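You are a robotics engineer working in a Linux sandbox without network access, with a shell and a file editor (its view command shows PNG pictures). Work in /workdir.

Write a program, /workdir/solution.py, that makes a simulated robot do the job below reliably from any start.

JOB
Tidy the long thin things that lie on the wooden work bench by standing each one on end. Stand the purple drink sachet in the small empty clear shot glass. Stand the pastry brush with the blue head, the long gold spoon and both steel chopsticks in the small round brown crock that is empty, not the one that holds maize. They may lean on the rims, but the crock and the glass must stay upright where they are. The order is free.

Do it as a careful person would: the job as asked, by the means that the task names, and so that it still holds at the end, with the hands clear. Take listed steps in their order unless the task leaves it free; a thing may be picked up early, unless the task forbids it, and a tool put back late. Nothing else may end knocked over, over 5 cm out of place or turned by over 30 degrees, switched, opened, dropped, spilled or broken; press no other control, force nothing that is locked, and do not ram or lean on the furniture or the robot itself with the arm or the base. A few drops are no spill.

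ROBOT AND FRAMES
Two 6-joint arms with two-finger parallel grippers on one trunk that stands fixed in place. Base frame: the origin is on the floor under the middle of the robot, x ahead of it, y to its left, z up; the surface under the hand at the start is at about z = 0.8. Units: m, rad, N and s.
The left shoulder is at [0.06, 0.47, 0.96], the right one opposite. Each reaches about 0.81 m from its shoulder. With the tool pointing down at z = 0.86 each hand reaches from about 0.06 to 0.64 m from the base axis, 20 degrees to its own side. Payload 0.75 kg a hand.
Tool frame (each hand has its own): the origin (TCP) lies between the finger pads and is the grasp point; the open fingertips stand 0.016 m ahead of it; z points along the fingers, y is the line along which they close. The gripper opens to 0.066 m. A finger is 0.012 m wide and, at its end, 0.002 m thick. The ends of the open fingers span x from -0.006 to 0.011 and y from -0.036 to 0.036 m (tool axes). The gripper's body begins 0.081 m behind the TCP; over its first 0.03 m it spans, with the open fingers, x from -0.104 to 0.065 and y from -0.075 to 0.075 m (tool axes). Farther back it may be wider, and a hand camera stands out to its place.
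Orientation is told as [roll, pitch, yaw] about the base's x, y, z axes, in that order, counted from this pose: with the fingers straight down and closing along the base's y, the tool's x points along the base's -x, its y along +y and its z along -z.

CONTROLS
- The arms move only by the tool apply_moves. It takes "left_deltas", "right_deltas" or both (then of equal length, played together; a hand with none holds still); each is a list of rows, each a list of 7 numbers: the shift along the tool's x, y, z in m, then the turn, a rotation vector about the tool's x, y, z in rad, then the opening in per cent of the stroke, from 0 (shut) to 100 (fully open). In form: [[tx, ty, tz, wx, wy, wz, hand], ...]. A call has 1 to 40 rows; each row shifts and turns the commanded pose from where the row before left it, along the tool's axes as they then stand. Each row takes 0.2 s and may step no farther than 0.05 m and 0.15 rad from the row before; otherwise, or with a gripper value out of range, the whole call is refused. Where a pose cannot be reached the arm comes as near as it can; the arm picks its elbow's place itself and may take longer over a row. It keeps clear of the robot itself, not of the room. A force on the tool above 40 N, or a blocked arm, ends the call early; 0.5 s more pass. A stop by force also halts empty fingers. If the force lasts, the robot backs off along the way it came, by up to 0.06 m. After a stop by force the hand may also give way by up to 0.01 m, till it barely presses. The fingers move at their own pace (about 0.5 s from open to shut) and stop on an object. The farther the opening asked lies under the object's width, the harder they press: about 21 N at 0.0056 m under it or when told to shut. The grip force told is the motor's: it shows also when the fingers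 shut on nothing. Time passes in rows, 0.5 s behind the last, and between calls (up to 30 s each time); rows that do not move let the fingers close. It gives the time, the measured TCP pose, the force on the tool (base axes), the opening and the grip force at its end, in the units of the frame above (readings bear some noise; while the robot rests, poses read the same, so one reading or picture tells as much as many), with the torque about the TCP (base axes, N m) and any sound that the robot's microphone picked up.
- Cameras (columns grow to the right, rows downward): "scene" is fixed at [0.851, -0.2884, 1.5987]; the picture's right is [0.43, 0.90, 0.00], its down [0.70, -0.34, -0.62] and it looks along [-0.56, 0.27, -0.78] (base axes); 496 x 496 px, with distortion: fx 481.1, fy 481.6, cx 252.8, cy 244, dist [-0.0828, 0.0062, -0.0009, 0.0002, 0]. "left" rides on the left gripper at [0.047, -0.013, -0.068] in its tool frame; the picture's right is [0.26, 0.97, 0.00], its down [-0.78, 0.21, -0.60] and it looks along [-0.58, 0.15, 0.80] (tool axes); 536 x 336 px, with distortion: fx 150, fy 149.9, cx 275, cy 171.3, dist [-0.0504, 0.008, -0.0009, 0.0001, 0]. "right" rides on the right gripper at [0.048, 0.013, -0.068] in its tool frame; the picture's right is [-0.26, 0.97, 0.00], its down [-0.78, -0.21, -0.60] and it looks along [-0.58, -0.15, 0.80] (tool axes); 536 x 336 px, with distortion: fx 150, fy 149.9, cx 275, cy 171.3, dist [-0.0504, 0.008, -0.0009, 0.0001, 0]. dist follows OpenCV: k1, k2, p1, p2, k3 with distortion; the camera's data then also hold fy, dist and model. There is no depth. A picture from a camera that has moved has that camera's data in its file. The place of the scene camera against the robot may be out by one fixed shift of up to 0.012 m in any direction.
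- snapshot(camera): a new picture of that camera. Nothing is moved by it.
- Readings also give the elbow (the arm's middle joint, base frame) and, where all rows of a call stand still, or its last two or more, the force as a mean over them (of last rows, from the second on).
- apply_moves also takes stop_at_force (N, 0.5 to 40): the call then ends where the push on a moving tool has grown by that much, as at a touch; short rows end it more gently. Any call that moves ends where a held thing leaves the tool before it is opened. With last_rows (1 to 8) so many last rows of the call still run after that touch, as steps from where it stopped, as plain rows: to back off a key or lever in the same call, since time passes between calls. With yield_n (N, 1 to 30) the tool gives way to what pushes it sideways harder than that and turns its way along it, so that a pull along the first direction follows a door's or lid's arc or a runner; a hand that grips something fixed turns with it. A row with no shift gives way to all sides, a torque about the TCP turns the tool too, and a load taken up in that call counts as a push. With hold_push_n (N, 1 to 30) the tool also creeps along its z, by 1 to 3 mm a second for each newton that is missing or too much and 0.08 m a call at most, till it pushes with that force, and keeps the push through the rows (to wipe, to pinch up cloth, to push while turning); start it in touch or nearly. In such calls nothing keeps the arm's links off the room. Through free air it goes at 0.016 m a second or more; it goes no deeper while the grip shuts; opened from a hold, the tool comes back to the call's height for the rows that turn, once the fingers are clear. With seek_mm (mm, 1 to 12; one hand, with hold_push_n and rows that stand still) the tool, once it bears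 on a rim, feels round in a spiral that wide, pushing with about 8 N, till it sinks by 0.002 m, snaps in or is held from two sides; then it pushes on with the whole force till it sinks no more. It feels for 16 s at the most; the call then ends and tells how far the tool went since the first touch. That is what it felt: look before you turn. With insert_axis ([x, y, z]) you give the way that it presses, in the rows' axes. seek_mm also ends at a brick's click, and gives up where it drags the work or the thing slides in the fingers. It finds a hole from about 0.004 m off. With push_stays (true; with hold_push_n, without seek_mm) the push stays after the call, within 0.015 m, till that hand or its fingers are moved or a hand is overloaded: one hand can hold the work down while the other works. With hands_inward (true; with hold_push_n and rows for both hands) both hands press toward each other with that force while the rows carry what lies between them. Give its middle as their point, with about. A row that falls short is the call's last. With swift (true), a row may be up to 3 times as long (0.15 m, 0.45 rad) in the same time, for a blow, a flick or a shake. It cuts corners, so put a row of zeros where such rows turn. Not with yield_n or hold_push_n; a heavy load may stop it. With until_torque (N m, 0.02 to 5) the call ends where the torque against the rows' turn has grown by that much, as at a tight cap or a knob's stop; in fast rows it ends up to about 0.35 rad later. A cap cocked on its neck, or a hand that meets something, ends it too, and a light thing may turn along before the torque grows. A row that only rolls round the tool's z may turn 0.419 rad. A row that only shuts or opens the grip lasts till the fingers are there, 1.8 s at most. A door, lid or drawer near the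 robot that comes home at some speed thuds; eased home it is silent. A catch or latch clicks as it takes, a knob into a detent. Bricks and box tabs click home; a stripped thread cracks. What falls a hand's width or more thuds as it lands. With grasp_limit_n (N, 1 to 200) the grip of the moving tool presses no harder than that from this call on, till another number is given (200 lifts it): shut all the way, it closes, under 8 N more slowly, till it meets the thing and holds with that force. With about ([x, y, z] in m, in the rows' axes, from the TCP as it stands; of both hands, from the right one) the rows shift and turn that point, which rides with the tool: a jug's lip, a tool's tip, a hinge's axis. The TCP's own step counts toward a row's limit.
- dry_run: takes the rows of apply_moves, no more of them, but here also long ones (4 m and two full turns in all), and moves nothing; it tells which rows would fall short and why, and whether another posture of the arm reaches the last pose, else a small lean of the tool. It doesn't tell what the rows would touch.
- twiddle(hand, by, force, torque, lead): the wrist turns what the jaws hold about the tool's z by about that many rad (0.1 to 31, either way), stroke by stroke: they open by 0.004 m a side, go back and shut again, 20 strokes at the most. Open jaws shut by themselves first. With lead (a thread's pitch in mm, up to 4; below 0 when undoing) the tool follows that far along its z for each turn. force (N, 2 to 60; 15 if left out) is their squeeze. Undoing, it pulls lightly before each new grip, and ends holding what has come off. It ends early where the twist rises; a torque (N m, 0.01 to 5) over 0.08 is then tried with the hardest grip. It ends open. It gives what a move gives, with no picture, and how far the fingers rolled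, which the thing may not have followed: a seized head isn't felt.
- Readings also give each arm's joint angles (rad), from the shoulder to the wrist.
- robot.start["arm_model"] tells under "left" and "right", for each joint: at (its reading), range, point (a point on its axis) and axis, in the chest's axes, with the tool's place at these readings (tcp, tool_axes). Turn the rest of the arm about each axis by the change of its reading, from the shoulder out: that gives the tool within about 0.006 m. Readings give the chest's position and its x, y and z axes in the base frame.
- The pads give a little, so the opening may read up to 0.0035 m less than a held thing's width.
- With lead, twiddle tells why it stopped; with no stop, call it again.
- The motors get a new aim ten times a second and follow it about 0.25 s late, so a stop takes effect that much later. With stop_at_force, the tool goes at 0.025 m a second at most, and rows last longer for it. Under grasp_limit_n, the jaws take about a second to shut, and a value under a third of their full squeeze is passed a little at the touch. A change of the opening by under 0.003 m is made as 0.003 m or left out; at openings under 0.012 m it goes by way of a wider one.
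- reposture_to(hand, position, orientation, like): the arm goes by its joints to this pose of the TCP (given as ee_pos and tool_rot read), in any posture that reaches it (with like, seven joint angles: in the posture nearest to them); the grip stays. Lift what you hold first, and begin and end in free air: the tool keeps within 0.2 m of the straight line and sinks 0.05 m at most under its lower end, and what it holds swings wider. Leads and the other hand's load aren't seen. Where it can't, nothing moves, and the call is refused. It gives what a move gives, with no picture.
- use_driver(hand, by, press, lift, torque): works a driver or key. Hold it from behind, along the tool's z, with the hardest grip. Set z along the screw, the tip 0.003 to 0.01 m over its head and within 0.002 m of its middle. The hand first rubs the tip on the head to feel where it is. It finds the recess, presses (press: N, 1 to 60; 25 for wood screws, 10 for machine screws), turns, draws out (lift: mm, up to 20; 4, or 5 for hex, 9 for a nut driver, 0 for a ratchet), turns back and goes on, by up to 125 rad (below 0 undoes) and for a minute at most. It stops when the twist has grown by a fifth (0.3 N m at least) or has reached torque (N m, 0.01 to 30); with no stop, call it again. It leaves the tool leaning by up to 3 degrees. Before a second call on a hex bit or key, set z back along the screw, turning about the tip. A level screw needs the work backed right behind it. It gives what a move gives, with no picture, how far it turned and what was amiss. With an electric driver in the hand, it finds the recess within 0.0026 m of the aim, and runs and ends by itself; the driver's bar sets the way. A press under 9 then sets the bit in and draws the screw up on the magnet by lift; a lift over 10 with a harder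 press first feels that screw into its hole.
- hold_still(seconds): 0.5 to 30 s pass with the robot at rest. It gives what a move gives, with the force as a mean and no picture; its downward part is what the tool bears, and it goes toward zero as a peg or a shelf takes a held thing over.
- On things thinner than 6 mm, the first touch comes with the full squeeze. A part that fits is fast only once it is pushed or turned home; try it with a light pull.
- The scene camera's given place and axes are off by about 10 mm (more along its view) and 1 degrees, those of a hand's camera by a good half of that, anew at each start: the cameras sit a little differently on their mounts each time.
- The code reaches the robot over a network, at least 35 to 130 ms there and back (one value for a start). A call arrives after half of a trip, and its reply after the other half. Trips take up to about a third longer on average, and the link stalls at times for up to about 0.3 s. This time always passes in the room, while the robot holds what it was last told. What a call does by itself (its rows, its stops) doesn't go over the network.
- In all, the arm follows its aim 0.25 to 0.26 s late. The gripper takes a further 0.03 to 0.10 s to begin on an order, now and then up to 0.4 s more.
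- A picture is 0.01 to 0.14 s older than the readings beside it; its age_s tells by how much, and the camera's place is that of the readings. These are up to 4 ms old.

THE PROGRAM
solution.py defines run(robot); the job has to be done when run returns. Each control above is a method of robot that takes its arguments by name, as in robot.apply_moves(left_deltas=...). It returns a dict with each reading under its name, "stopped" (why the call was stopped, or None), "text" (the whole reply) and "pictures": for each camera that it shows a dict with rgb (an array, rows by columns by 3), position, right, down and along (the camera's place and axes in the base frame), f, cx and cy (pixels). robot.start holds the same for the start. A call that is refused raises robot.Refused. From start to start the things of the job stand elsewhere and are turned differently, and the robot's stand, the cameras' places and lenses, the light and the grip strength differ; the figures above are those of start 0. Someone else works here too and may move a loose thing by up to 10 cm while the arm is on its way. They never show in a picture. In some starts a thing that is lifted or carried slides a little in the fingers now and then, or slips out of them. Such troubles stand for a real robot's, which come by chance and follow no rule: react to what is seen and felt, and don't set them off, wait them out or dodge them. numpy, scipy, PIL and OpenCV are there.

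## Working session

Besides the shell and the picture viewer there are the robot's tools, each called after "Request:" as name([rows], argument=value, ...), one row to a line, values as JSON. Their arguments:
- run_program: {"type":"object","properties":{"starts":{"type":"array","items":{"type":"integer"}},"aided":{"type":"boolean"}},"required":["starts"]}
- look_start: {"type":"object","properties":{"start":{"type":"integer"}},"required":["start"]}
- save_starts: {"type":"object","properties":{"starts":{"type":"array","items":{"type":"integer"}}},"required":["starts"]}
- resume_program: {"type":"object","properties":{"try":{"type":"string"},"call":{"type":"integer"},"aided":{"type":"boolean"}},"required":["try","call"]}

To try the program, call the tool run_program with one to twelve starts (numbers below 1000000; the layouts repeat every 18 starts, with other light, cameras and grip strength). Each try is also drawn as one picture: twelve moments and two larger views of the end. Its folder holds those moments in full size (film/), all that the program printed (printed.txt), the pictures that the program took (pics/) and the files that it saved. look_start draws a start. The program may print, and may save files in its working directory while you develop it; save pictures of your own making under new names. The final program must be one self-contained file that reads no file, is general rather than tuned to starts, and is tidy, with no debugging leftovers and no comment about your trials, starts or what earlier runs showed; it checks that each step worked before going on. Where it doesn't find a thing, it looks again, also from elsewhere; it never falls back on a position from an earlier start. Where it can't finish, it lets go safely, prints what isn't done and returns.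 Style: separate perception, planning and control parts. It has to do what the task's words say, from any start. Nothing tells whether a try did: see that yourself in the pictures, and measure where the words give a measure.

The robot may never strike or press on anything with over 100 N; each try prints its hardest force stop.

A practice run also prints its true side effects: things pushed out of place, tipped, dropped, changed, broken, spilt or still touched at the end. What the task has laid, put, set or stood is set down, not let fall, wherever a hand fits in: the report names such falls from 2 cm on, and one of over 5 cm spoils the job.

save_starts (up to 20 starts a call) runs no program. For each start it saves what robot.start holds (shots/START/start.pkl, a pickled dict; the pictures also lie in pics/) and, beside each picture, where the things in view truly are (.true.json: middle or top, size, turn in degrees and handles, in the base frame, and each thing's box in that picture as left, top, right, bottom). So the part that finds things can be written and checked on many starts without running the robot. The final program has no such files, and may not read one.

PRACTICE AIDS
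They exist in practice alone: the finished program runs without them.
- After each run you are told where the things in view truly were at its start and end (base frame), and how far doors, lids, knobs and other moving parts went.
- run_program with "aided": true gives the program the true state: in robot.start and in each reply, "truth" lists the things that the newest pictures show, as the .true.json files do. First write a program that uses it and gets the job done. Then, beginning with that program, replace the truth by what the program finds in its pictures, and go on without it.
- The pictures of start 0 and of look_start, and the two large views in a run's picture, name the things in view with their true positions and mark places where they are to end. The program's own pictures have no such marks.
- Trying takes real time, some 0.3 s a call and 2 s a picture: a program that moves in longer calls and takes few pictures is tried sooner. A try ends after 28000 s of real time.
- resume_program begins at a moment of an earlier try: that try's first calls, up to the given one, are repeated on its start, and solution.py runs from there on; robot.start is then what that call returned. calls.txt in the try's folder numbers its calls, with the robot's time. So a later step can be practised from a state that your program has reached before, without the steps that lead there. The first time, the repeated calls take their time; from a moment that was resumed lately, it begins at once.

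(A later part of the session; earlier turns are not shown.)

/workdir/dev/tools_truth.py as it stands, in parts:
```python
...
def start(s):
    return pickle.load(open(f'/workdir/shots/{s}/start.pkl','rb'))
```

```bash
cd /workdir && cat src/p5_plan.py
```

```text
# ----------------------------------------------------------------------------------------------------------------
# Planning
# ----------------------------------------------------------------------------------------------------------------

def gripper_balls(opening):
    """Balls (x, y, z, radius; tool frame) that cover the gripper, the fingers' first."""
    balls = []
    for back, radius in zip((0.002, 0.008, 0.018, 0.032, 0.05, 0.075), (0.0015, 0.003, 0.005, 0.008, 0.012, 0.017)):
        edges = (TIP_X[0] - FINGER_FLARE * back + radius, TIP_X[1] + FINGER_FLARE * back - radius)
        balls += [(x, side * (opening / 2 + radius), TIP_Z - back, radius) for x in edges for side in (-1, 1)]
    balls += [(x, y, -0.096, 0.019) for x in (-0.016, 0.016) for y in (-0.06, -0.03, 0.0, 0.03, 0.06)]
    balls += [(0.053, y, -0.08, 0.018) for y in (-0.012, 0.012)]
    balls += [(-0.05, 0.0, -0.115, 0.024), (-0.083, 0.0, -0.107, 0.033)]
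    balls += [(0.0, 0.0, -0.125, 0.04), (0.0, 0.0, -0.165, 0.04)]
    return np.array(balls)


FINGER_BALLS = 24
ARM_BALLS = 11


def distance_to_balls(points, balls):
    middles, radii = balls
    flat = points.reshape(-1, 3)
    parts = np.array_split(flat, 1 + len(flat) // 5000)
    distances = [(spatial.distance.cdist(part, middles) - radii).min(1) for part in parts]
    return np.concatenate(distances).reshape(points.shape[:-1])


def shortfall(have, wanted, least):
    """Zero where there is as much as wanted, one at the least that will do, infinite under that."""
    return np.where(have >= least, (np.maximum(wanted - have, 0.0) / (wanted - least)) ** 2, np.inf)


def grip_axes(side, tilt):
    """A gripped rod's axes in the tool frame: its foot is on this side (x), and the fingers lean toward it."""
    along = np.array([-side * np.cos(tilt), 0.0, -np.sin(tilt)])
    face = np.array([side * np.sin(tilt), 0.0, -np.cos(tilt)])
    return np.stack([along, np.cross(face, along), face], -1)


def tool_for(held, foot, axes):
    """The tool poses that bring a held rod (tool frame) to these feet and axes."""
    tool = axes @ held.axes.T
    return foot - apply(tool, held.foot), tool


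@dataclass
class Grasp:
    """A way to take a lying rod, which is `held` in the tool frame.

    In a tight spot the hand may lean to the rod's side by `roll`, and straddle it at a slant of `skew`.
    """
    hand: str
    rod: Rod
    held: Rod
    station: float
    roll: float
    skew: float
    play: float = 0.005
    posture: np.ndarray = None
    cost: float = 0.0

    @property
    def width(self):
        return 2 * self.rod.kind.half_width(self.station)

    @property
    def span(self):
        """How far apart the fingers are as they meet the rod."""
        return self.width / np.cos(self.skew) + FINGER_WIDTH * abs(np.tan(self.skew))

    @property
    def bite(self):
        """The share of the rod's thickness that the higher finger meets."""
        return 1 - self.span * abs(np.sin(self.roll)) / self.rod.kind.thickness

    @property
    def opening(self):
        return self.span + 2 * self.play

    @property
    def pose(self):
        """The tool's pose as the fingertips meet the bench."""
        axes = self.rod.axes @ about(2, self.skew) @ about(0, self.roll)
        between = self.rod.at(self.station) + self.opening / 2 * abs(np.sin(self.roll)) * UP
        return tool_for(self.held, between - self.station * axes[:, 0], axes)


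@dataclass
class Placement:
    rod: Rod
    cost: float


@dataclass
class Plan:
    grasp: Grasp
    stand: Rod
    cost: float


@dataclass
class View:
    posture: np.ndarray
    place: np.ndarray


class Planner:
    """Chooses grasps, places and routes that keep the arms and what they hold clear of everything known."""

    HOVER = 0.045
    RELEASE_GAP = 0.012

    def __init__(self, models, world):
        self.models, self.world = models, world
        self.random = np.random.default_rng(0)

    def balls(self, hand, q, opening):
        """Middles and radii of balls that cover gripper and arm in these postures."""
        model, gripper = self.models[hand], gripper_balls(opening)
        elbow, wrist, tcp, _, tool = model.frames(q)
        links = [wrist + (elbow - wrist) * k for k in np.linspace(0, 1, 7)]
        links += [elbow + (model.shoulder - elbow) * k for k in np.linspace(0.2, 0.8, ARM_BALLS - 7)]
        middles = [tcp[..., None, :] + gripper[:, :3] @ np.swapaxes(tool, -1, -2), np.stack(links, -2)]
        return np.concatenate(middles, -2), np.r_[gripper[:, 3], [0.036] * 4, [0.045] * (ARM_BALLS - 4)]

    def distance(self, points):
        """How far points are from the clutter, the vessels and what stands in them."""
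        things = [self.world.clutter, *self.world.vessels.values(), *self.world.standing]
        return np.min([thing.distance(points) for thing in things], 0)

    def strain(self, hand, q):
        """A cost for postures near a joint's end, or with the elbow or the wrist all but straight or folded."""
        (low, high), bend = self.models[hand].limits.T, q[..., 2]
        elbow = shortfall(bend, 0.95, 0.3) + 12 * shortfall(bend, STRETCHED, 0.3) + shortfall(-bend, -2.25, -2.5)
        wrist = shortfall(q[..., 4], 0.6, 0.22) + shortfall(-q[..., 4], -1.7, -1.95)
        return shortfall(np.minimum(q - low, high - q).min(-1), 0.2, 0.07) + elbow + wrist

    def distance_but_for(self, rod, points):
        """How far points are from everything on the bench, but for this lying rod."""
        others = [other for other in self.world.lying if np.linalg.norm(other.middle - rod.middle) > 1e-6]
        return np.min([self.distance(points)] + [other.distance(points) for other in others], 0)

    def crowding(self, hand, q, opening, rod):
        """A cost for how near a hand that works at this lying rod comes to the other things, in these postures."""
        middles, radii = self.balls(hand, q, opening)
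        free = self.distance_but_for(rod, middles) - radii
        body = np.minimum(free, middles[..., 2] - radii - BENCH_Z)[:, FINGER_BALLS:]
        return shortfall(free[:, :FINGER_BALLS].min(), 0.01, 0.0005) + 2 * shortfall(body.min(), 0.03, 0.006)

    def grasp(self, hand, rod, side, tilt, station, roll=0.0, skew=0.0):
        """The grasp with these choices and the best opening, or None if the arm has no reach or no room for it."""
        kind, axes = rod.kind, grip_axes(side, tilt)
        corner = np.mean(TIP_X) if tilt == 0 else TIP_X[int(side * tilt < 0)]
        held = Rod(kind, [corner, 0.0, TIP_Z] + axes @ [-station, 0.0, kind.thickness / 2], axes)
        grasp = Grasp(hand, rod, held, station, roll, skew)
        tcp, tool = grasp.pose
        q = self.models[hand].solve(tcp + np.outer([0.0, 0.5 * self.HOVER, 1.3 * self.HOVER], UP), tool)
        cost = 0.3 * tilt ** 2 + 30 * (station - kind.grips[0]) ** 2 + 5 * abs(roll) + 2 * abs(skew)
        cost += self.strain(hand, q).max() + shortfall(grasp.bite, 0.6, 0.28)
        if not np.isfinite(cost) or grasp.opening > STROKE:
            return None
        choices = [replace(grasp, play=play, posture=q[0]) for play in ([0.005] if roll else [0.005, 0.008, 0.012])]
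        for choice in choices:
            choice.cost = cost + self.crowding(hand, q, choice.opening, rod) + shortfall(choice.play, 0.012, 0.004) / 2
        best = min(choices, key=lambda choice: choice.cost)
        return best if np.isfinite(best.cost) else None

    def grasps(self, rod):
        """The ways to pick a lying rod up so that it can be stood."""
        ends = [rod, rod.reversed()] if rod.kind.reversible else [rod]
        options = itertools.product(HANDS, ends, (-1, 1), np.radians([-15, 0, 10, 20, 30, 40]), rod.kind.grips)
        return filter(None, itertools.starmap(self.grasp, options))

    def pinches(self, rod):
        """The ways to take hold of a lying rod anywhere along it, the better first."""
        tilts, stations = np.radians([-40, -25, -12, 0, 12, 25, 40]), np.linspace(0.012, rod.kind.length - 0.012, 9)
        rolls, skews = (0.0, 0.2, -0.2), (0.0, 0.35, -0.35, 0.7, -0.7)
        options = itertools.product(HANDS, [rod], (-1, 1), tilts, stations, rolls, skews)
        return sorted(filter(None, itertools.starmap(self.grasp, options)), key=lambda grasp: grasp.cost)

    def shift_cost(self, pinch, pull):
        """A cost for pinching a rod, which may turn it square to the fingers, and moving it just over the bench."""
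        rod, (tcp, tool), way = pinch.rod, pinch.pose, np.linspace(0.2 * pull, pull, 5)
        swept = np.linspace(rod.cloud(), pinch.held.placed(tcp, tool).cloud(), 3) + way[:, None, None]
        room = np.minimum(self.distance_but_for(rod, rod.cloud()), 0.006)
        outward = overhang(self.world.edge, swept).max() > max(overhang(self.world.edge, rod.cloud()).max(), 0.02)
        q = self.models[pinch.hand].solve(tcp + np.vstack([way, pull + self.HOVER * UP]), tool)
        strain = self.strain(pinch.hand, q).max()
        if not np.isfinite(strain) or outward or (self.distance_but_for(rod, swept) < room).any():
            return np.inf
        return pinch.cost + strain + self.crowding(pinch.hand, q, pinch.opening, rod)

    def shift(self, rod):
        """For a rod that can't be stood from where it lies: a pinch and a pull to a place where it can, or None."""
        pinches, best, best_cost = self.pinches(rod)[:40], None, np.inf
        for pull in np.multiply.outer([0.03, 0.055, 0.09], heading(np.arange(12) * np.pi / 6)).reshape(-1, 3):
            costs = [self.shift_cost(pinch, pull) for pinch in pinches]
            plan = min(costs, default=np.inf) < best_cost and self.pick_and_place(rod.shifted(pull))
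            if plan and (cost := min(costs) + plan.cost) < best_cost:
                best, best_cost = (pinches[np.argmin(costs)], pull), cost
        return best

    def stands(self, kind, vessel):
        """Feet and axes of a rod that stands in the vessel and all but leans on its rim, and a cost for each."""
        grid = np.meshgrid(np.radians(np.arange(0, 360, 15)), np.radians([0, 20, -20, 40, -40, 180, 160, 200]),
                           kind.lean * np.array([1.0, 1.25, 1.5]))
        bearing, twist, lean = (values.ravel() for values in grid)
        rise, inner = np.array(vessel.kind.heights[-2:]) - vessel.kind.floor, np.array(vessel.kind.inner[-2:])
        rise, inner = rise[rise > 0], inner[rise > 0]
        half = kind.half_width(rise)
        rim = np.sqrt(inner ** 2 - np.outer(np.cos(twist), half) ** 2) - np.outer(np.abs(np.sin(twist)), half)
        offset = (rim - kind.thickness / 2 - 0.0015 - np.outer(np.tan(lean), rise)).min(1)
        face = -heading(bearing + twist)
        upright = np.stack([np.broadcast_to(UP, face.shape), np.cross(face, UP), face], -1)
        axes = turn(np.cross(UP, heading(bearing)) * lean[:, None]) @ upright
        corner = kind.half_width(0.0) * np.abs(axes[:, 2, 1]) + kind.thickness / 2 * np.abs(axes[:, 2, 2])
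        floor = np.r_[vessel.centre, BENCH_Z + vessel.kind.floor + 0.002]
        feet = floor + heading(bearing) * offset[:, None] + np.outer(corner, UP)
        cost = 20 * kind.half_width(0.02) * np.sin(twist) ** 2 + 0.15 * (1 - np.cos(twist))
        return feet, axes, cost + 1.5 * (lean / kind.lean - 1) + 0.15 * (1 - np.cos(bearing)) * (vessel.kind == CROCK)

    @staticmethod
    def drop(home):
        """How far a rod's foot goes down from over the rim to the floor."""
        return home.height - home.floor + 0.02

    @staticmethod
    def retreat(tool):
        """The hand's shift off a rod that it has let go: back and up, to free one that leans into the fingers."""
        return 0.065 * UP - 0.045 * tool[..., 2]

    def room_costs(self, kind, vessel, feet, axes):
        """A cost for how near a rod comes to the wall and to the other rods as it is lowered to these places."""
        cloud = feet[:, None] + kind.cloud() @ np.swapaxes(axes, -1, -2)
        points = cloud[:, None] + np.multiply.outer(np.linspace(0, self.drop(vessel.kind), 9), UP)[:, None]
        wall = vessel.room(points[:, :, kind.cloud()[:, 0] < 0.5 * vessel.kind.height]).min((1, 2)) - kind.thickness / 2
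        cost = 2 * shortfall(wall, 0.008, -0.002)
        for other in self.world.standing:
            cost = cost + 8 * shortfall(other.distance(points).min((1, 2)) - kind.thickness / 2, 0.012, -0.02)
        return cost

    def options(self, kind, like=None):
        """The stands that have room, with their costs. Those near a given rod's are preferred."""
        vessel = self.world.vessels[kind.home]
        feet, axes, cost = self.stands(kind, vessel)
        cost = cost + self.room_costs(kind, vessel, feet, axes)
        if like:
            cost = cost + 2 * np.linalg.norm(axes - like.axes, axis=(1, 2))
        return feet[np.isfinite(cost)], axes[np.isfinite(cost)], cost[np.isfinite(cost)]

    def stops(self, hand, held, feet, axes):
        """Postures on the way down into the vessel and on the way back from the rod, for these stands."""
        tcp, tool = tool_for(held, feet, axes)
        places = [tcp + share * self.drop(held.kind.home) * UP for share in (1.0, 0.65, 0.3, 0.0)]
        places += [tcp + share * self.retreat(tool) for share in (0.5, 1.0)]
        return self.models[hand].solve(np.stack(places, -2), tool[..., None, :, :])

    def placement(self, hand, held, start, options, other=None):
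        """The best way to stand a held rod in its vessel, or None. `other` holds the balls of the other arm."""
        feet, axes, cost = options
        q = self.stops(hand, held, feet, axes)
        cost = cost + self.strain(hand, q).max(1) + shortfall(-np.ptp(q[..., 3], axis=1), -0.4, -1.2)
        cost = cost + 0.04 * np.abs(np.nan_to_num(q[:, 0]) - start).sum(1)
        best = np.argsort(cost)[:60]
        best = best[np.isfinite(cost[best])]
        if not len(best):
            return None
        middles, radii = self.balls(hand, q[best], 2 * held.kind.half_width(0.1) + self.RELEASE_GAP)
        free = np.minimum(self.distance(middles), middles[..., 2] - BENCH_Z)
        free = ((np.minimum(free, distance_to_balls(middles, other)) if other else free) - radii).min(1)
        total = cost[best] + 2 * shortfall(free[:, :FINGER_BALLS].min(1), 0.022, 0.004)
        total = total + 2 * shortfall(free[:, FINGER_BALLS:].min(1), 0.035, 0.008)
        for rod in self.world.standing:
            total = total + 2 * shortfall((rod.distance(middles) - radii).min((1, 2)), rod.sway, 0.0)
        k = best[total.argmin()]
        return Placement(Rod(held.kind, feet[k], axes[k]), total.min()) if np.isfinite(total.min()) else None

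    def pick_and_place(self, rod):
        """The plan with that grasp on a lying rod which is best together with its placement, or None."""
        options, best, best_cost = self.options(rod.kind), None, np.inf
        for grasp in sorted(self.grasps(rod), key=lambda grasp: grasp.cost):
            if grasp.cost + options[2].min(initial=np.inf) >= best_cost:
                break
            placement = self.placement(grasp.hand, grasp.held, grasp.posture, options)
            if placement and (cost := grasp.cost + placement.cost) < best_cost:
                best, best_cost = Plan(grasp, placement.rod, cost), cost
        return best

    def first_of(self, rods):
        """Which of these lying rods to stand first, so that the others go in well after it, and its plan or None."""
        def total_cost(choice):
            rod, plan = choice
            if plan is None:
                return np.inf
            lying = [other for other in self.world.lying if other is not rod]
            after = Planner(self.models, replace(self.world, lying=lying, standing=self.world.standing + [plan.stand]))
            sequels = [after.pick_and_place(other) for other in rods if other is not rod]
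            return plan.cost + sum(sequel.cost if sequel else 50.0 for sequel in sequels)

        return min([(rod, self.pick_and_place(rod)) for rod in rods], key=total_cost)

    def clearance(self, hand, q, opening, other, held=None):
        """How far the arm and its load are from everything, in these postures. `other` is the other arm's balls."""
        middles, radii = self.balls(hand, q, opening)
        if held:
            tcp, tool = self.models[hand].pose(q)
            stations = np.linspace(0.0, held.kind.length, 10)
            load = tcp[..., None, :] + held.at(stations) @ np.swapaxes(tool, -1, -2)
            middles = np.concatenate([middles, load], -2)
            radii = np.r_[radii, np.maximum(held.kind.half_width(stations + 0.01), 0.006)]
        free = np.minimum(self.distance(middles), middles[..., 2] - BENCH_Z - 0.005) - radii
        return np.minimum(free, distance_to_balls(middles, other) - radii - 0.01).min(-1)

    def route(self, hand, start, goal, opening, other, held=None):
        """A smooth free path of postures, or None. A load is carried low and over the bench."""
        model = self.models[hand]
        low, high = model.limits.T + [[0.08], [-0.08]]
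        low[2], high[2], low[4], high[4] = 0.85, 2.45, 0.25, 1.9
        ends = self.clearance(hand, np.array([start, goal]), opening, other, held)

        def judge(handles, count):
            t = np.linspace(0, 1, count)[:, None]
            paths = ((1 - t) ** 3 * start + t ** 3 * goal
                     + 3 * t * (1 - t) * ((1 - t) * handles[:, None, 0] + t * handles[:, None, 1]))
            tcp, tool = model.pose(paths)
            steps = np.linalg.norm(np.diff(tcp, axis=1), axis=-1) + 0.05 * np.abs(np.diff(paths, axis=1)).sum(-1)
            gone = np.pad(np.cumsum(steps, 1), ((0, 0), (1, 0)))
            allowed = np.minimum(ends[0] - 0.003 + 0.2 * gone, ends[1] - 0.003 + 0.2 * (gone[:, -1:] - gone))
            free = self.clearance(hand, paths, opening, other, held)
            cost = gone[:, -1] + 60 * np.maximum(np.minimum(allowed, 0.04) - free, 0.0).max(1)
            if held:
                middle = tcp + apply(tool, held.middle)
                margin = np.minimum(-overhang(self.world.edge, middle),
                                    self.world.clutter.distance(middle * [1, 1, 0] + (BENCH_Z + 0.01) * UP))
                cost = cost + (4 * (middle[..., 2] - BENCH_Z) + 15 * np.maximum(0.07 - margin, 0.0)).mean(1)
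            return cost, paths, (np.minimum(allowed, 0.015) - free).max(1)

        straight = np.array([(2 * start + goal) / 3, (start + 2 * goal) / 3])
        paths = judge(straight[None], 80)[1]
        if not held and self.clearance(hand, paths[0], opening, other).min() >= min(0.04, ends.min() - 0.002):
            return paths[0]
        raised = [np.clip(handles - lift * np.array([0, 1, -0.4, 0, 0, 0]), low, high)
                  for handles in (straight, np.array([start, goal])) for lift in (0.0, 0.25, 0.5, 0.9)]
        for scale, slack in ((1.0, 0.0), (1.5, 0.0), (2.0, 0.0), (1.0, 0.003), (3.0, 0.005), (1.5, 0.007)):
            best, spread = np.array(raised), scale * np.array([0.25, 0.25, 0.3, 0.4, 0.3, 0.4])
            for _ in range(6):
                handles = best[self.random.integers(len(best), size=80)] + spread * self.random.normal(size=(80, 2, 6))
                handles = np.concatenate([best, np.clip(handles, low, high)])
                best, spread = handles[np.argsort(judge(handles, 28)[0])[:6]], spread * 0.7
            cost, paths, lack = judge(best, 120)
            if lack.min() <= slack:
                return paths[np.where(lack <= slack, cost, np.inf).argmin()]
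        return None


class Viewfinder:
    """Picks postures from which one hand's camera sees given points well."""

    def __init__(self, planner, hand, mount, picture):
        self.planner, self.hand, self.picture = planner, hand, picture
        self.open = cv2.erode(picture.free.astype(np.float32), np.ones((15, 15)), borderValue=0)
        model, count = planner.models[hand], 200000
        tcp = planner.random.uniform([0.24, -0.2, 0.87], [0.62, 0.62, 1.14], (count, 3)) * [1, SIDE[hand], 1]
        tool = Rotation.from_quat(planner.random.normal(size=(count, 4))).as_matrix()
        q = model.solve(tcp, tool)
        good = (planner.strain(hand, q) < 0.5) & (q[:, 2] > 0.85) & (tool[:, 2, 2] < 0.2)
        self.postures, self.places, self.axes = q[good], (tcp + tool @ mount[0])[good], (tool @ mount[1])[good]

    def choose(self, points, facing, reach, start, other, taken):
        """A view of the points from about `reach` away, or None if there is no free one.

        It looks about along `facing` or against it, and differs from the views from the places taken.
        `other` holds the balls of the other arm.
        """
        rays = points - self.places[:, None]
        shown = (sample(self.open, self.picture.pixels(rays @ self.axes)) > 0.5).mean(1)
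        sight = unit(rays.mean(1))
        distance = np.linalg.norm(rays, axis=-1).mean(1) / reach
        score = shown ** 6 * (0.35 + np.abs(sight @ facing)) * np.minimum(distance ** 2, 1 / distance)
        score *= np.clip(1 - 1.5 * sight[:, 2], 0.3, 1.5) / (1 + 0.07 * np.abs(self.postures - start).sum(1))
        for place in taken:
            score *= np.minimum(np.linalg.norm(sight - unit(points.mean(0) - place), axis=1) / 0.45, 1.0)
        best, best_score = None, 0.0
        for batch in np.split(np.argsort(-score)[:6000], 30):
            if score[batch[0]] <= best_score:
                break
            scores = score[batch] * self.unhindered(batch, points, other)
            if scores.max() > best_score:
                k, best_score = batch[scores.argmax()], scores.max()
                best = View(self.postures[k], self.places[k])
        return best

    def unhindered(self, which, points, other):
        """Zero for postures that are not free, and else less than one by how much of the view is hidden."""
        free = self.planner.clearance(self.hand, self.postures[which], STROKE, other) > 0.03
        shares = np.geomspace(0.08, 0.85, 14)[:, None]
        lines = points[:, None] + (self.places[which, None] - points)[:, :, None] * shares
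        hidden = (np.minimum(self.planner.distance(lines), distance_to_balls(lines, other)) <= 0.003).any(-1)
        return free * (1.001 - hidden.mean(1)) ** 4
```

```bash
cd /workdir && cat src/p6_ctl.py
```

```text
# ----------------------------------------------------------------------------------------------------------------
# Control
# ----------------------------------------------------------------------------------------------------------------

class Setback(Exception):
    """A step did not work."""


class ForceStop(Setback):
    """The force that the robot reads ended a move early."""


class Link:
    """Makes the calls that move the arms. It keeps the last readings, and the hands whose commanded poses are known."""

    def __init__(self, robot):
        self.robot, self.readings, self.in_step = robot, robot.start, set()

    def move(self, control, **arguments):
        try:
            self.readings = control(**arguments)
        except self.robot.Refused as refusal:
            raise Setback(f"a move was refused ({refusal})") from refusal
        reason = self.readings["stopped"] or ("out of reach" in self.readings["text"] and "out of reach")
        if reason:
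            self.in_step.clear()
            raise (ForceStop if "force" in reason else Setback)(f"a move was stopped ({reason})")


class Arm:
    """Moves one arm through true postures. It leads each joint by what friction and weight hold it back."""

    FRICTION = np.array([0.003, 0.016, 0.008, 0.003, 0.0035, 0.0033])
    SAG = np.array([0.0, 0.04, 0.025, 0.035, 0.025, 0.0])
    LEARNING = np.array([0.12, 0.25, 0.2, 0.08, 0.1, 0.05])
    FEELING = (0.012, 0.001, -0.002, -0.004, -0.006)

    def __init__(self, link, hand, model, calibration):
        self.link, self.robot, self.hand, self.model, self.calibration = link, link.robot, hand, model, calibration
        self.friction, self.bias, self.way = self.FRICTION.copy(), np.zeros(6), np.zeros(6)
        self.opening, self.held = STROKE, None
        self.command = self.read()

    def read(self):
        return self.model.posture(self.link.readings[self.hand + "_joint angles"])

    @property
    def posture(self):
        return self.read() + self.calibration.offsets(self.hand)

    @property
    def pose(self):
        return self.model.pose(self.posture)

    @property
    def gap(self):
        return self.link.readings[self.hand + "_opening"]

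    def lead(self, q, way):
        points, axes = self.model.joint_axes(q)
        levers = (np.cross(self.model.pose(q)[0][..., None, :] - points, UP) * axes).sum(-1)
        return self.SAG * levers + self.bias + self.friction * way

    def regain_step(self):
        """Sets the commanded pose anew, for rows count from it and a stop leaves it unknown."""
        self.way = np.zeros(6)
        self.command = self.read() + self.lead(self.read(), self.way)
        tcp, tool = self.model.pose(self.command)
        with suppress(Setback):
            self.link.move(self.robot.reposture_to, hand=self.hand, position=tcp.tolist(),
                           orientation=Rotation.from_matrix(tool @ TOOL_DOWN).as_euler("xyz").tolist(),
                           like=self.model.readings(self.command).tolist())
            self.link.in_step.add(self.hand)

    def send(self, commands, **options):
        """Plays commanded postures, one to a row. After a stop by force, the arm isn't stretched that far again."""
        for first in range(0, len(commands), 40):
            part = np.vstack([self.command, commands[first:first + 40]])
            tcp, tool = self.model.pose(part)
            back = np.swapaxes(tool[:-1], -1, -2)
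            rows = np.c_[apply(back, np.diff(tcp, axis=0)), turn_vector(back @ tool[1:]),
                         np.full(len(back), 100 * min(self.opening / STROKE, 1.0))]
            try:
                self.link.move(self.robot.apply_moves, **{self.hand + "_deltas": rows.tolist()}, **options)
            except ForceStop:
                self.model.limit_stretch(self.read())
                raise
            self.command = part[-1]

    def paced(self, path, speed):
        """The time in rows at which each posture of a path is due, at this speed in m/s."""
        tcp, tool = self.model.pose(path)
        turns = np.linalg.norm(turn_vector(np.swapaxes(tool[:-1], -1, -2) @ tool[1:]), axis=-1)
        steps = np.maximum(np.linalg.norm(np.diff(tcp, axis=0), axis=-1),
                           np.maximum(0.3 * turns, 0.25 * np.abs(np.diff(path, axis=0)).max(-1)))
        return np.r_[0.0, np.cumsum(steps / (0.2 * speed) + 1e-9)]

    def follow(self, path, speed, free=True, **options):
        """Goes through a path of postures with a soft start and end. In free air it learns from what it misses by."""
        if self.hand not in self.link.in_step:
            self.regain_step()
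        due = self.paced(path, speed)
        ramp = np.minimum(np.arange(1, np.ceil(due[-1]) + 2), 2)
        pace = np.cumsum(np.minimum(ramp, ramp[::-1]))
        aims = np.stack([np.interp(pace / pace[-1] * due[-1], due, angles) for angles in path.T], -1)
        commands = [self.command]
        for last, aim in zip(np.vstack([path[:1], aims]), aims):
            self.way = np.clip(self.way + (aim - last) / 0.0008, -1.0, 1.0)
            command = aim - self.calibration.offsets(self.hand) + self.lead(aim, self.way)
            count = int(self.paced(np.array([commands[-1], command]), 0.21)[-1]) + 1
            commands += list(np.linspace(commands[-1], command, count + 1)[1:])
        self.send(np.array(commands[1:]), **options)
        if free:
            miss = self.LEARNING * np.clip(path[-1] - self.posture, -0.01, 0.01) * (np.abs(self.way) == 1)
            self.bias = np.clip(self.bias + miss, -0.025, 0.025)
            self.friction = np.clip(self.friction + miss * self.way, 0.0, 2 * self.FRICTION)

    def glide(self, tcp, tool, speed, start=None, **options):
        """Goes to a pose along a straight line, from where it is or from where it was last aimed."""
        here, axes = (self.pose[0] if start is None else start), self.pose[1] if start is None else tool
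        shares = np.linspace(0, 1, 16)[:, None]
        path = self.model.solve(here + shares * (tcp - here), axes @ turn(shares * turn_vector(axes.T @ tool)))
        path[:, [3, 5]] = np.unwrap(np.vstack([self.posture, path])[:, [3, 5]], axis=0)[1:]
        if not np.isfinite(path).all():
            raise Setback(f"the {self.hand} arm can't reach along its way")
        self.follow(path, speed, **options)

    def settle(self, tcp, tool, speed, tolerance, point=np.zeros(3)):
        """Brings the hand to a pose, till a point that rides with it is within the tolerance of its place.

        Tells whether it got near, which it doesn't where something holds it up.
        """
        for tries in range(5):
            here, axes = self.pose
            miss = np.linalg.norm((here + axes @ point - tcp - tool @ point) * [1.0, 1.0, 0.5])
            near = miss < 0.008
            if miss < tolerance * (1 + 0.15 * tries) or tries >= (4 if near else 2):
                return near
            self.glide(tcp, tool, speed)

    def feel_down(self, tcp, tool, heights):
        """Steps down from the first of these heights over a pose. Under the pose, it stops once it is held up."""
        for last, height in zip(heights, heights[1:]):
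            self.glide(tcp + height * UP, tool, 0.03, start=tcp + last * UP, free=False)
            if height < 0 and self.pose[0][2] > tcp[2] + height + 0.0018:
                break

    def ease(self):
        """Takes the push off whatever the hand rests on, unless that lifts the hand."""
        pressing, way, height = self.command, self.way, self.pose[0][2]
        self.way = -0.25 * way
        self.send(np.array([self.read() + self.lead(self.read(), self.way)]))
        if self.pose[0][2] > height + 0.001:
            self.way = way
            self.send(np.array([pressing]))

    def grip(self, opening, **options):
        self.opening = opening
        self.send(np.array([self.command] * 3), **options)

    def look(self):
        data = self.robot.snapshot(camera=self.hand)["pictures"][self.hand]
        return self.calibration.correct(Picture(data, self.hand, self.read()))


class Rig:
    """Both arms, with their calibration and the planner that keeps them clear."""

    SURVEY = ((0.40, -0.35, 1.03, 30, 30, -140), (0.40, 0.02, 1.01, 40, 40, -100), (0.48, 0.015, 1.01, -10, 50, 180),
              (0.38, -0.25, 1.01, 20, 30, 140), (0.44, -0.34, 1.00, 0, 30, 80), (0.49, -0.50, 1.00, 10, 10, -40),
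              (0.45, -0.26, 1.01, 10, 20, -20), (0.425, 0.045, 1.03, 40, 30, -30), (0.44, -0.40, 1.01, -10, 30, -160),
              (0.475, -0.175, 1.02, 30, -10, -120))
    REST = (0.30, -0.50, 1.10, 0, 0, 0)

    def __init__(self, robot):
        start = robot.start
        chest = np.array(start["chest position"]), np.array(start["chest axes"])
        models = {hand: ArmModel(start["arm_model"][hand], *chest) for hand in HANDS}
        mounts = {}
        for hand in HANDS:
            camera = Picture(start["pictures"][hand], hand, None)
            tool = Rotation.from_euler("xyz", start[hand + "_tool_rot"]).as_matrix() @ TOOL_DOWN
            mounts[hand] = (camera.place - start[hand + "_ee_pos"]) @ tool, tool.T @ camera.axes
        self.calibration, link = Calibration(models, mounts), Link(robot)
        self.arms = {hand: Arm(link, hand, models[hand], self.calibration) for hand in HANDS}
        self.world = World(Clutter(np.full((len(Clutter.X), len(Clutter.Y)), 0.93)))
        self.planner = Planner(models, self.world)

    def other(self, arm):
        return self.arms[HANDS[1 - HANDS.index(arm.hand)]]

    def balls(self, arm):
        return self.planner.balls(arm.hand, arm.posture, STROKE)

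    def mirrored(self, arm, pose):
        """The posture for a pose (place, and angles in degrees) that is given for the right hand."""
        x, y, z, roll, pitch, yaw = pose
        flip = -SIDE[arm.hand]
        tool = Rotation.from_euler("xyz", [flip * roll, pitch, flip * yaw], degrees=True).as_matrix() @ TOOL_DOWN
        return arm.model.solve(np.array([x, flip * y, z]), tool)

    def travel(self, arm, goal):
        """Goes to a posture by a free way. Friction alone can read as a push, so after a stop it tries more slowly."""
        other = self.balls(self.other(arm))
        for speed in (0.1 if arm.held else 0.19, 0.06):
            path = self.planner.route(arm.hand, arm.posture, goal, max(arm.opening, arm.gap), other, arm.held)
            if path is None:
                raise Setback(f"no free way for the {arm.hand} arm")
            try:
                return arm.follow(path, speed)
            except ForceStop:
                if speed == 0.06:
                    raise

    def rest(self, arm):
        goal = self.mirrored(arm, self.REST)
        if np.abs(goal - arm.posture).max() > 0.1:
            self.travel(arm, goal)

    def survey(self):
        """Pictures of the whole bench from both hands."""
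        pictures = []
        for arm in self.arms.values():
            self.rest(self.other(arm))
            arm.opening = STROKE
            for pose in self.SURVEY:
                with suppress(Setback):
                    self.travel(arm, self.mirrored(arm, pose))
                pictures.append(arm.look())
        self.rest(arm)
        return pictures

    def calibrate(self, pictures):
        """Calibrates from a survey's pictures. Tells whether enough matched points bear the result out."""
        agreeing = self.calibration.fit(pictures)
        self.viewfinders = {hand: Viewfinder(self.planner, hand, self.calibration.mount(hand),
                                             next(p for p in pictures if p.hand == hand)) for hand in HANDS}
        return agreeing >= 300

    def post(self, arm, points, facing, reach, busy, taken):
        """Takes the arm to where its camera sees these points, clear of the busy balls and away from places taken."""
        taken = list(taken)
        for _ in range(3):
            goal = self.viewfinders[arm.hand].choose(points, facing, reach, arm.posture, busy, taken)
            if goal is None:
                break
            taken.append(goal.place)
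            arm.opening = STROKE
            with suppress(Setback):
                return self.travel(arm, goal.posture)
        raise Setback(f"no good place for the {arm.hand} camera")

    def inspect(self, points, count, taken):
        """Pictures of these points from above, from new places, without what stands in the vessels."""
        arm, pictures = self.arms["right" if points[:, 1].mean() < 0 else "left"], []
        self.rest(self.other(arm))
        for _ in range(count):
            self.post(arm, points, UP, 0.29, self.balls(self.other(arm)), [p.place for p in [*taken, *pictures]])
            pictures.append(arm.look())
            for rod in self.world.standing:
                pictures[-1].blank(rod.at(rod.kind.marks), 0.018)
        return pictures
```

```bash
cd /workdir && cat runs/039_start719/printed.txt; grep -n -i -E "force|stop" runs/039_start719/calls.txt | head -40; wc -l runs/039_start719/calls.txt; head -5 runs/039_start719/calls.txt | cut -c1-300
```

```text
Setback with the long spoon: a move was stopped (stopped in row 1 (left hand): the force on the tool passed its limit at 44 N (the readings are from after the stop); the commanded pose is now the measured one).
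Done: each thing was seen to stand in its vessel.
227 runs/039_start719/calls.txt
1 0.9 s reposture_to
2 4.3 s apply_moves
3 5.0 s reposture_to
4 11.8 s apply_moves
5 11.9 s snapshot
```

```bash
cd /workdir && cat runs/039_start719/calls.txt | awk '{printf "%s:%s:%s  ", $1,$2,substr($4,1,4)} END{print ""}'; ls runs/039_start719 runs/039_start719/pics runs/039_start719/film | head -120 | tr '\n' ' '; cat dev/resume.py
```

```text
1:0.9:repo  2:4.3:appl  3:5.0:repo  4:11.8:appl  5:11.9:snap  6:14.9:appl  7:15.0:snap  8:17.4:appl  9:17.4:snap  10:20.2:appl  11:20.3:snap  12:22.7:appl  13:22.8:snap  14:27.4:appl  15:27.5:snap  16:29.7:appl  17:29.8:snap  18:32.4:appl  19:32.5:snap  20:36.6:appl  21:36.6:snap  22:39.5:appl  23:39.6:snap  24:44.4:appl  25:51.2:appl  26:51.3:snap  27:54.3:appl  28:54.4:snap  29:56.8:appl  30:56.8:snap  31:59.7:appl  32:59.8:snap  33:62.2:appl  34:62.2:snap  35:67.1:appl  36:67.2:snap  37:69.4:appl  38:69.5:snap  39:72.1:appl  40:72.1:snap  41:76.1:appl  42:76.2:snap  43:79.0:appl  44:79.1:snap  45:83.9:appl  46:119.7:appl  47:124.2:appl  48:124.2:snap  49:125.7:appl  50:126.8:appl  51:127.8:appl  52:128.6:appl  53:131.8:appl  54:131.9:snap  55:133.7:appl  56:141.4:appl  57:141.5:snap  58:143.1:appl  59:144.7:appl  60:145.7:appl  61:147.1:appl  62:148.0:appl  63:148.0:snap  64:149.3:appl  65:152.1:appl  66:152.2:snap  67:157.1:appl  68:163.5:appl  69:169.0:appl  70:169.1:snap  71:170.5:appl  72:171.5:appl  73:172.4:appl  74:173.6:appl  75:174.6:appl  76:175.6:appl  77:176.4:appl  78:178.4:appl  79:178.4:snap  80:180.2:appl  81:189.4:appl  82:190.1:appl  83:191.1:appl  84:191.2:snap  85:193.1:appl  86:193.2:snap  87:195.4:appl  88:195.4:snap  89:197.7:appl  90:198.6:appl  91:200.6:appl  92:201.6:appl  93:203.0:appl  94:203.8:appl  95:203.8:snap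  96:205.3:appl  97:207.9:appl  98:208.0:snap  99:213.3:appl  100:218.1:appl  101:222.8:appl  102:222.9:snap  103:224.3:appl  104:225.3:appl  105:226.4:appl  106:227.4:appl  107:228.4:appl  108:229.2:appl  109:230.0:appl  110:232.1:appl  111:234.3:appl  112:235.1:repo  113:236.9:appl  114:237.7:repo  115:242.3:appl  116:244.3:appl  117:244.4:snap  118:246.1:appl  119:246.1:snap  120:249.2:appl  121:249.2:snap  122:260.7:appl  123:265.4:appl  124:265.5:snap  125:266.9:appl  126:268.1:appl  127:269.1:appl  128:270.0:appl  129:272.0:appl  130:272.1:snap  131:273.9:appl  132:282.9:appl  133:285.9:appl  134:286.8:appl  135:286.9:snap  136:288.3:appl  137:289.3:appl  138:289.4:snap  139:291.4:appl  140:293.3:appl  141:294.6:appl  142:295.9:appl  143:296.8:appl  144:296.9:snap  145:298.8:appl  146:301.0:appl  147:301.1:snap  148:308.5:appl  149:315.2:appl  150:321.6:appl  151:321.6:snap  152:323.1:appl  153:324.3:appl  154:325.2:appl  155:326.0:appl  156:328.2:appl  157:328.3:snap  158:330.1:appl  159:337.9:appl  160:338.9:appl  161:338.9:snap  162:340.1:appl  163:341.1:appl  164:341.1:snap  165:343.1:appl  166:345.1:appl  167:346.5:appl  168:347.5:appl  169:348.3:appl  170:348.3:snap  171:349.8:appl  172:352.2:appl  173:352.3:snap  174:357.8:appl  175:366.8:appl  176:369.6:appl  177:373.2:appl  178:373.3:snap  179:374.7:appl  180:375.7:appl  181:376.9:appl  182:377.9:appl  183:378.9:appl  184:379.6:appl  185:382.1:appl  186:382.2:snap  187:384.0:appl  188:393.1:appl  189:393.2:snap  190:394.4:appl  191:394.4:snap  192:396.4:appl  193:398.4:appl  194:399.8:appl  195:400.6:appl  196:400.6:snap  197:402.2:appl  198:404.6:appl  199:404.6:snap  200:410.4:appl  201:415.0:appl  202:415.1:snap  203:417.5:appl  204:417.6:snap  205:426.8:appl  206:430.4:appl  207:430.4:snap  208:448.4:appl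  209:448.4:snap  210:452.6:appl  211:452.7:snap  212:454.9:appl  213:454.9:snap  214:465.9:appl  215:466.0:snap  216:468.0:appl  217:468.1:snap  218:469.9:appl  219:470.0:snap  220:486.6:appl  221:490.2:appl  222:490.3:snap  223:492.9:appl  224:493.0:snap  225:497.7:appl  226:497.7:snap  227:504.4:appl  
runs/039_start719: calls.txt film film.png pics printed.txt solution.py  runs/039_start719/film: 00_0s.png 01_17s.png 02_44s.png 03_62s.png 04_84s.png 05_141s.png 06_172s.png 07_225s.png 08_283s.png 09_338s.png 10_427s.png 11_504s.png  runs/039_start719/pics: 000_left.json 000_left.png 000_right.json 000_right.png 000_scene.json 000_scene.png 007_right.json 007_right.png 009_right.json 009_right.png 012_right.json 012_right.png 014_right.json 014_right.png 017_right.json 017_right.png 019_right.json 019_right.png 022_right.json 022_right.png 024_right.json 024_right.png 027_right.json 027_right.png 029_right.json 029_right.png 034_left.json 034_left.png 036_left.json 036_left.png 039_left.json 039_left.png 041_left.json 041_left.png 044_left.json 044_left.png 046_left.json 046_left.png 049_left.json 049_left.png 051_left.json 051_left.png 054_left.json 054_left.png 056_left.json 056_left.png 062_right.json 062_right.png 069_left.json 069_left.png 074_left.json 074_left.png 080_left.json 080_left.png 084_left.json 084_left.png 089_right.json 089_right.png 099_left.json 099_left.png 105_left.json 105_left.png 107_left.json 107_left.png 109_left.json 109_left.png 117_left.json 117_left.png 120_left.json 120_left.png 125_left.json 125_left.png 142_left.json 142_left.png 144_left.json 144_left.png 146_left.json 146_left.png 150_left.json 150_left.png 156_right.json 156_right.png 162_right.json 162_right.png 165_right.json 165_right.png 171_right.json 171_right.png 175_right.json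 175_right.png 180_left.json 180_left.png 186_right.json 186_right.png 191_right.json 191_right.png 194_right.json """Dev wrapper for resume_program: rebuilds the job's state from the stored survey, then goes on working."""
import json,pickle,sets,spy,main
from main import *
def run(robot):
    o=json.load(open('/workdir/dev/opts.json')); r=o['run']; n=int(r.split('start')[1])
    first=pickle.load(open(f'/workdir/shots/{n}/start.pkl','rb')); now=robot.hold_still(seconds=.5)
    class R:
        start=first
        def __getattr__(s,k): return getattr(robot,k)
    Rig.survey=lambda rig:sets.build(r)[:20]
    stock=Job.take_stock
    def take_stock(job):
        for a in job.rig.arms.values(): a.link.readings=now; a.command=a.read()
        stock(job); w=job.world; job.todo=[JOB[i] for i in o['todo']]
        lost=job.todo[0]; w.lying=[x for x in w.lying if x.kind in job.todo[1:]]; job.leads[lost]=np.array(o['lead'])
        for i,top in o['standing']:
            k=JOB[i]; v=w.vessels[k.home]; a=unit(np.r_[top,1.]); f=unit(np.cross(a,[1,0,0]))
            w.standing.append(Rod(k,np.r_[v.centre,.806],np.stack([a,np.cross(f,a),f],-1)))
    Job.take_stock=take_stock
    spy.run(R())
```

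```bash
cd /workdir && cat > dev/probe.py <<'E'
import numpy as np
def show(tag, r):
    print(tag, {k: (np.round(v,4).tolist() if not isinstance(v,str) and v is not None else v) for k,v in r.items() if k.startswith('left') or k=='stopped'})
def run(robot):
    show('start', robot.start)
    print(robot.start['text'][:1500])
    r = robot.snapshot(camera='left'); 
    for t in r.get('truth',[]): print({k:t[k] for k in t if k in('name','middle','top','turn','size')})
    robot.snapshot(camera='right'); robot.snapshot(camera='scene')
    show('hold', robot.hold_still(seconds=0.5))
E
cp dev/probe.py solution.py
```

```text
(no output)
```

Request:
resume_program(try="039_start719", call=110, aided=true)

```text
start 719: the program ran to its end; ended at 233 s after 4 calls; force stops 1, the hardest at 44 N; side effects: none; picture: runs/042_start719/film.png
truly, at the start (base frame, m): drink sachet middle [0.48, -0.18, 0.804], turned -180.0 degrees; shot top [0.516, -0.109, 0.808], turned 59.0 degrees; pastry brush middle [0.39, -0.357, 0.806], turned 67.0 degrees; long spoon middle [0.393, 0.345, 0.802], turned -27.0 degrees; steel chopstick middle [0.467, -0.226, 0.802], turned 172.0 degrees; steel chopstick middle [0.421, 0.13, 0.802], turned 2.0 degrees; small crock middle [0.477, 0.013, 0.851], turned -14.0 degrees; small glass middle [0.517, -0.108, 0.828], turned 59.0 degrees; stone mortar middle [0.665, -0.22, 0.843], turned 90.0 degrees; rice wine bowl middle [0.63, 0.142, 0.823], turned 90.0 degrees; tea cup middle [0.675, -0.08, 0.833], turned 90.0 degrees; steel cup middle [0.655, 0.01, 0.839], turned 90.0 degrees; garlic clove middle [0.604, -0.375, 0.81], turned 90.0 degrees
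truly, at the end (base frame, m): drink sachet middle [0.519, -0.092, 0.867], turned 78.0 degrees; shot top [0.516, -0.109, 0.808], turned 60.0 degrees; pastry brush middle [0.508, 0.027, 0.907], turned -164.0 degrees; long spoon middle [0.393, 0.345, 0.802], turned -27.0 degrees; steel chopstick middle [0.467, -0.226, 0.802], turned 172.0 degrees; steel chopstick middle [0.421, 0.13, 0.802], turned 2.0 degrees; small glass middle [0.517, -0.108, 0.828], turned 60.0 degrees; small crock middle [0.477, 0.013, 0.851], turned -14.0 degrees; tea cup middle [0.675, -0.08, 0.833], turned 90.0 degrees; stone mortar middle [0.665, -0.22, 0.843], turned 90.0 degrees; steel cup middle [0.655, 0.01, 0.839], turned 90.0 degrees; soybean measuring cup middle [0.635, 0.27, 0.85], turned -90.0 degrees; garlic clove middle [0.604, -0.375, 0.81], turned 90.0 degrees; side dish plate middle [0.62, -0.375, 0.81], turned 90.0 degrees; garlic clove middle [0.628, -0.375, 0.81], turned 90.0 degrees; rice wine bowl middle [0.63, 0.142, 0.823], turned 90.0 degrees
truly, parts that move: hand vacuum power button slides from 0 (shut) to 2 (open) mm: -0 at the start, -0 to -0 on the way, -0 at the end
ngles': [0.318, 0.115, 0.0, 2.354, 0.04, 0.66, -0.164], 'left_elbow': [0.149, 0.4409, 1.251], "left joints allow a turn about the tool's z of": [2.793, -3.142]}
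time: 232.1
left_ee_pos: [0.3268, 0.3772, 0.8163]
left_tool_rot: [-0.023, -0.016, -0.448]
left_ft_force: [-2.3, 1.0, 1.1]
left_mean force: [-2.57, -0.12, 33.56]
left_ft_torque: [0.09, -0.23, -0.08]
left_opening: 0.0125
left_grip_force: 0.7
left_joint angles: [0.318, 0.115, 0.0, 2.354, 0.04, 0.66, -0.164]
left_elbow: [0.149, 0.4409, 1.251]
right_ee_pos: [0.4305, -0.1307, 0.9983]
right_tool_rot: [-1.341, 0.845, -2.791]
right_ft_force: [-5.1, -2.6, 0.2]
right_mean force: [-11.45, -5.69, 2.25]
right_ft_torque: [0.1, -0.01, -0.08]
right_opening: 0.0659
right_grip_force: 0.0
right_joint angles: [0.344, 0.457, 0.0, 1.733, 1.543, 1.347, 1.679]
right_elbow: [0.2351, -0.407, 1.203]
left joints allow a turn about the tool's z of: [2.793, -3.142]
chest position: [0.0, 0.0001, 0.96]
chest axes: [[1.0, 0.0, 0.0], [0.0, 1.0, 0.0001], [0.0, -0.0001, 1.0]]
stops so far: 1, the hardest at 44 N
stopped in row 1 (left hand): the force on the tool passed its limit at 44 N (the readings are from after the stop); the commanded pose is now the measured one
{'name': 'drink sachet', 'size': [0.125, 0.022, 0.008]}
{'name': 'shot', 'top': [0.516, -0.109, 0.808], 'size': [0.025, 0.025]}
{'name': 'pastry brush', 'size': [0.206, 0.036, 0.011]}
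{'name': 'long spoon', 'size': [0.211, 0.04, 0.007]}
{'name': 'steel chopstick', 'size': [0.224, 0.006, 0.003]}
{'name': 'steel chopstick', 'size': [0.224, 0.006, 0.003]}
{'name': 'small glass', 'size': [0.046, 0.047, 0.056]}
{'name': 'small crock', 'size': [0.12, 0.12, 0.102]}
{'name': 'tea cup', 'size': [0.076, 0.076, 0.066]}
{'name': 'stone mortar', 'size': [0.156, 0.148, 0.086]}
{'name': 'steel cup', 'size': [0.072, 0.072, 0.078]}
{'name': 'soybean measuring cup', 'size': [0.084, 0.08, 0.1]}
{'name': 'garlic clove', 'size': [0.034, 0.018, 0.017]}
{'name': 'side dish plate', 'size': [0.108, 0.108, 0.019]}
{'name': 'garlic clove', 'size': [0.034, 0.018, 0.017]}
{'name': 'rice wine bowl', 'size': [0.116, 0.118, 0.046]}
hold {'stopped': None, 'left_ee_pos': [0.3268, 0.3767, 0.8163], 'left_tool_rot': [-0.025, -0.016, -0.448], 'left_ft_force': [3.7, -0.4, 5.3], 'left_mean force': [4.01, -0.97, 4.92], 'left_ft_torque': [0.19, 0.41, 0.0], 'left_opening': 0.0165, 'left_grip_force': 0.2, 'left_joint angles': [0.318, 0.115, 0.0, 2.354, 0.042, 0.658, -0.164], 'left_elbow': [0.149, 0.4409, 1.251]}
```

```bash
cd /workdir && cat dev/spy.py dev/rec.py dev/stub.py; ls runs/*/*.pkl | awk -F/ '{print $2}' | cut -c1-3 | uniq -c
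```

```text
"""Dev wrapper: runs main.run with logging of calls and of the perception's results."""
import main,pickle,time,traceback
from main import *
from rec import Rec
def run(robot):
    rb=Rec(robot); EV=[]; X=dict(ev=EV); t0=time.process_time()
    def spy(owner,name,show):
        f=getattr(owner,name)
        def g(*a,**k):
            r=f(*a,**k)
            txt=show(r,*a,**k)
            if txt: print(txt,end='',flush=True)
            return r
        setattr(owner,name,g)
    def ev(name,*a): EV.append((name,len(rb.log),rb.truth)+a)
    def held(r,held,pose,vessel,pics):
        ev('held',r,held,pose,vessel,pics); return ' H%.2f,%.0f'%(r[1],1000*np.linalg.norm(r[0].foot-held.foot))
    def standing(r,rod,vessel,pics):
        ev('standing',r,rod,vessel,pics); return ' S%.2f,%.0fdeg'%(r[1],np.degrees(np.arccos(r[0].axes[2,0])))
    def found(r,m,kind,known):
        ev('found',r,m.pictures,kind,list(known)); return ' %s%.2f'%(kind.name.split()[-1][:2],r[1])
    def lying(r,rod,pics,leeway):
        if leeway==0: ev('aim',r,rod,pics); return ' A%.2f'%mean_evidence(*r[1:])
    def cands(r,kind,pics,lo,hi):
        if r: ev('vessel',r,pics); return ' %s%.2f/%.2f'%(kind.name[-5:-3],r[0][1],r[1][1] if len(r)>1 else 0)
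    def init(r,h,rig,g,tw,st):
        ev('plan',g,st); X['cal']=rig.calibration; X['clutter']=rig.world.clutter.heights
        return '\n[%d] %s %s%+d t%.0f s%.0f l%.0f b%.0f w%.0f'%(len(rb.log),g.rod.kind.name.split()[-1][:5],g.hand[0],-np.sign(g.held.axes[0,0]),np.degrees(np.arcsin(-g.held.axes[2,0])),1000*g.station,np.degrees(np.arccos(st.axes[2,0])),np.degrees(np.arctan2(st.axes[1,0],st.axes[0,0])),np.degrees(np.arccos(np.clip(-unit(st.axes[:2,2])@unit(st.axes[:2,0]),-1,1))))
    spy(main,'fit_held',held); spy(main,'fit_standing',standing); spy(Mosaic,'find_lying',found); spy(main,'fit_lying',lying); spy(main,'empty_vessels',cands); spy(Handling,'__init__',init)
    spy(Picking,'pick',lambda r,h:' g%.1f'%(1000*h.arm.gap)); spy(Rig,'calibrate',lambda r,rig,p:(X.update(pics=p),'cal %d'%r)[1])
    Picture.__getstate__=lambda p:{k:v for k,v in p.__dict__.items() if k!='tones'}
    def settle(r,arm,tcp,tool,speed,tol,point=np.zeros(3)):
        here,axes=arm.pose; m=(here+axes@point-tcp-tool@point); ev('settle',m,bool(np.any(point)))
        if np.linalg.norm(m*[1,1,.5])>.005: return ' miss%s'%np.round(1000*m)
    spy(Arm,'settle',settle)
    import json; opts=json.load(open('/workdir/dev/opts.json'))
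    if opts.get('shift'):
        done=set(); take=Job.take_up; pin=Planner.pinches
        def take_up(job,rods):
            if rods[0].kind in done or rods[0].kind==CHOPSTICK: return take(job,rods)
            done.add(rods[0].kind); P=job.rig.planner
            def once(r): del P.pick_and_place
            P.pick_and_place=once; P.forced=True
            return take(job,rods)
        Job.take_up=take_up; rng=np.random.default_rng()
        def pinches(P,rod):
            if not P.__dict__.pop('forced',0): return pin(P,rod)
            skew=rng.choice([.35,.7]); roll=rng.random()<.5; st=rng.uniform(0,rod.kind.length*.7) if rod.kind!=SPOON else .12
            return sorted([g for g in pin(P,rod) if bool(g.roll)==roll and abs(g.skew)==skew and abs(g.held.axes[2,0])>.3],key=lambda g:g.cost+100*abs(g.station-st))[:6]
        Planner.pinches=pinches
    spy(Planner,'shift',lambda r,P,rod:r and (ev('shift',r),'\n[%d] shift %s %+d t%.0f r%.1f k%.2f s%.0f %s'%(len(rb.log),rod.kind.name[-5:],-np.sign(r[0].held.axes[0,0]),np.degrees(np.arcsin(-r[0].held.axes[2,0])),r[0].roll,r[0].skew,1000*r[0].station,np.round(r[1][:2]*1000)))[1])
    try: main.run(rb)
    except Exception: traceback.print_exc()
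    finally: print('cpu %.0f'%(time.process_time()-t0)); rb.save(X)
import pickle,time
KEEP=('drink sachet','pastry brush','long spoon','steel chopstick','small crock','small glass')
class Rec:
    """Dev proxy: logs every call and reply."""
    def __init__(s,robot): s.r=robot; s.start=robot.start; s.Refused=robot.Refused; s.log=[]; s.truth=robot.start.get('truth'); s.last=robot.start
    def __getattr__(s,name):
        f=getattr(s.r,name)
        def call(**k):
            try: r=f(**k)
            except s.Refused as e: s.log.append((name,k,{'refused':str(e)})); raise
            d={q:v for q,v in r.items() if q not in('pictures',)}
            if d.get('truth'): s.truth=d['truth']=[t for t in d['truth'] if t['name'] in KEEP]
            s.log.append((name,k,d))
            if 'left_ee_pos' in r: s.last=r
            return r
        return call
    def save(s,extra=None): pickle.dump((dict(s.start),s.log,extra),open('log.pkl','wb'))
import sys; sys.path.insert(0,'/workdir/dev')
from spy import run
     12 004
      6 005
      4 006
      1 007
     12 008
      8 009
      4 016
      4 017
      6 023
      2 026
      1 027
      1 028
      4 033
      6 036
      3 038
```

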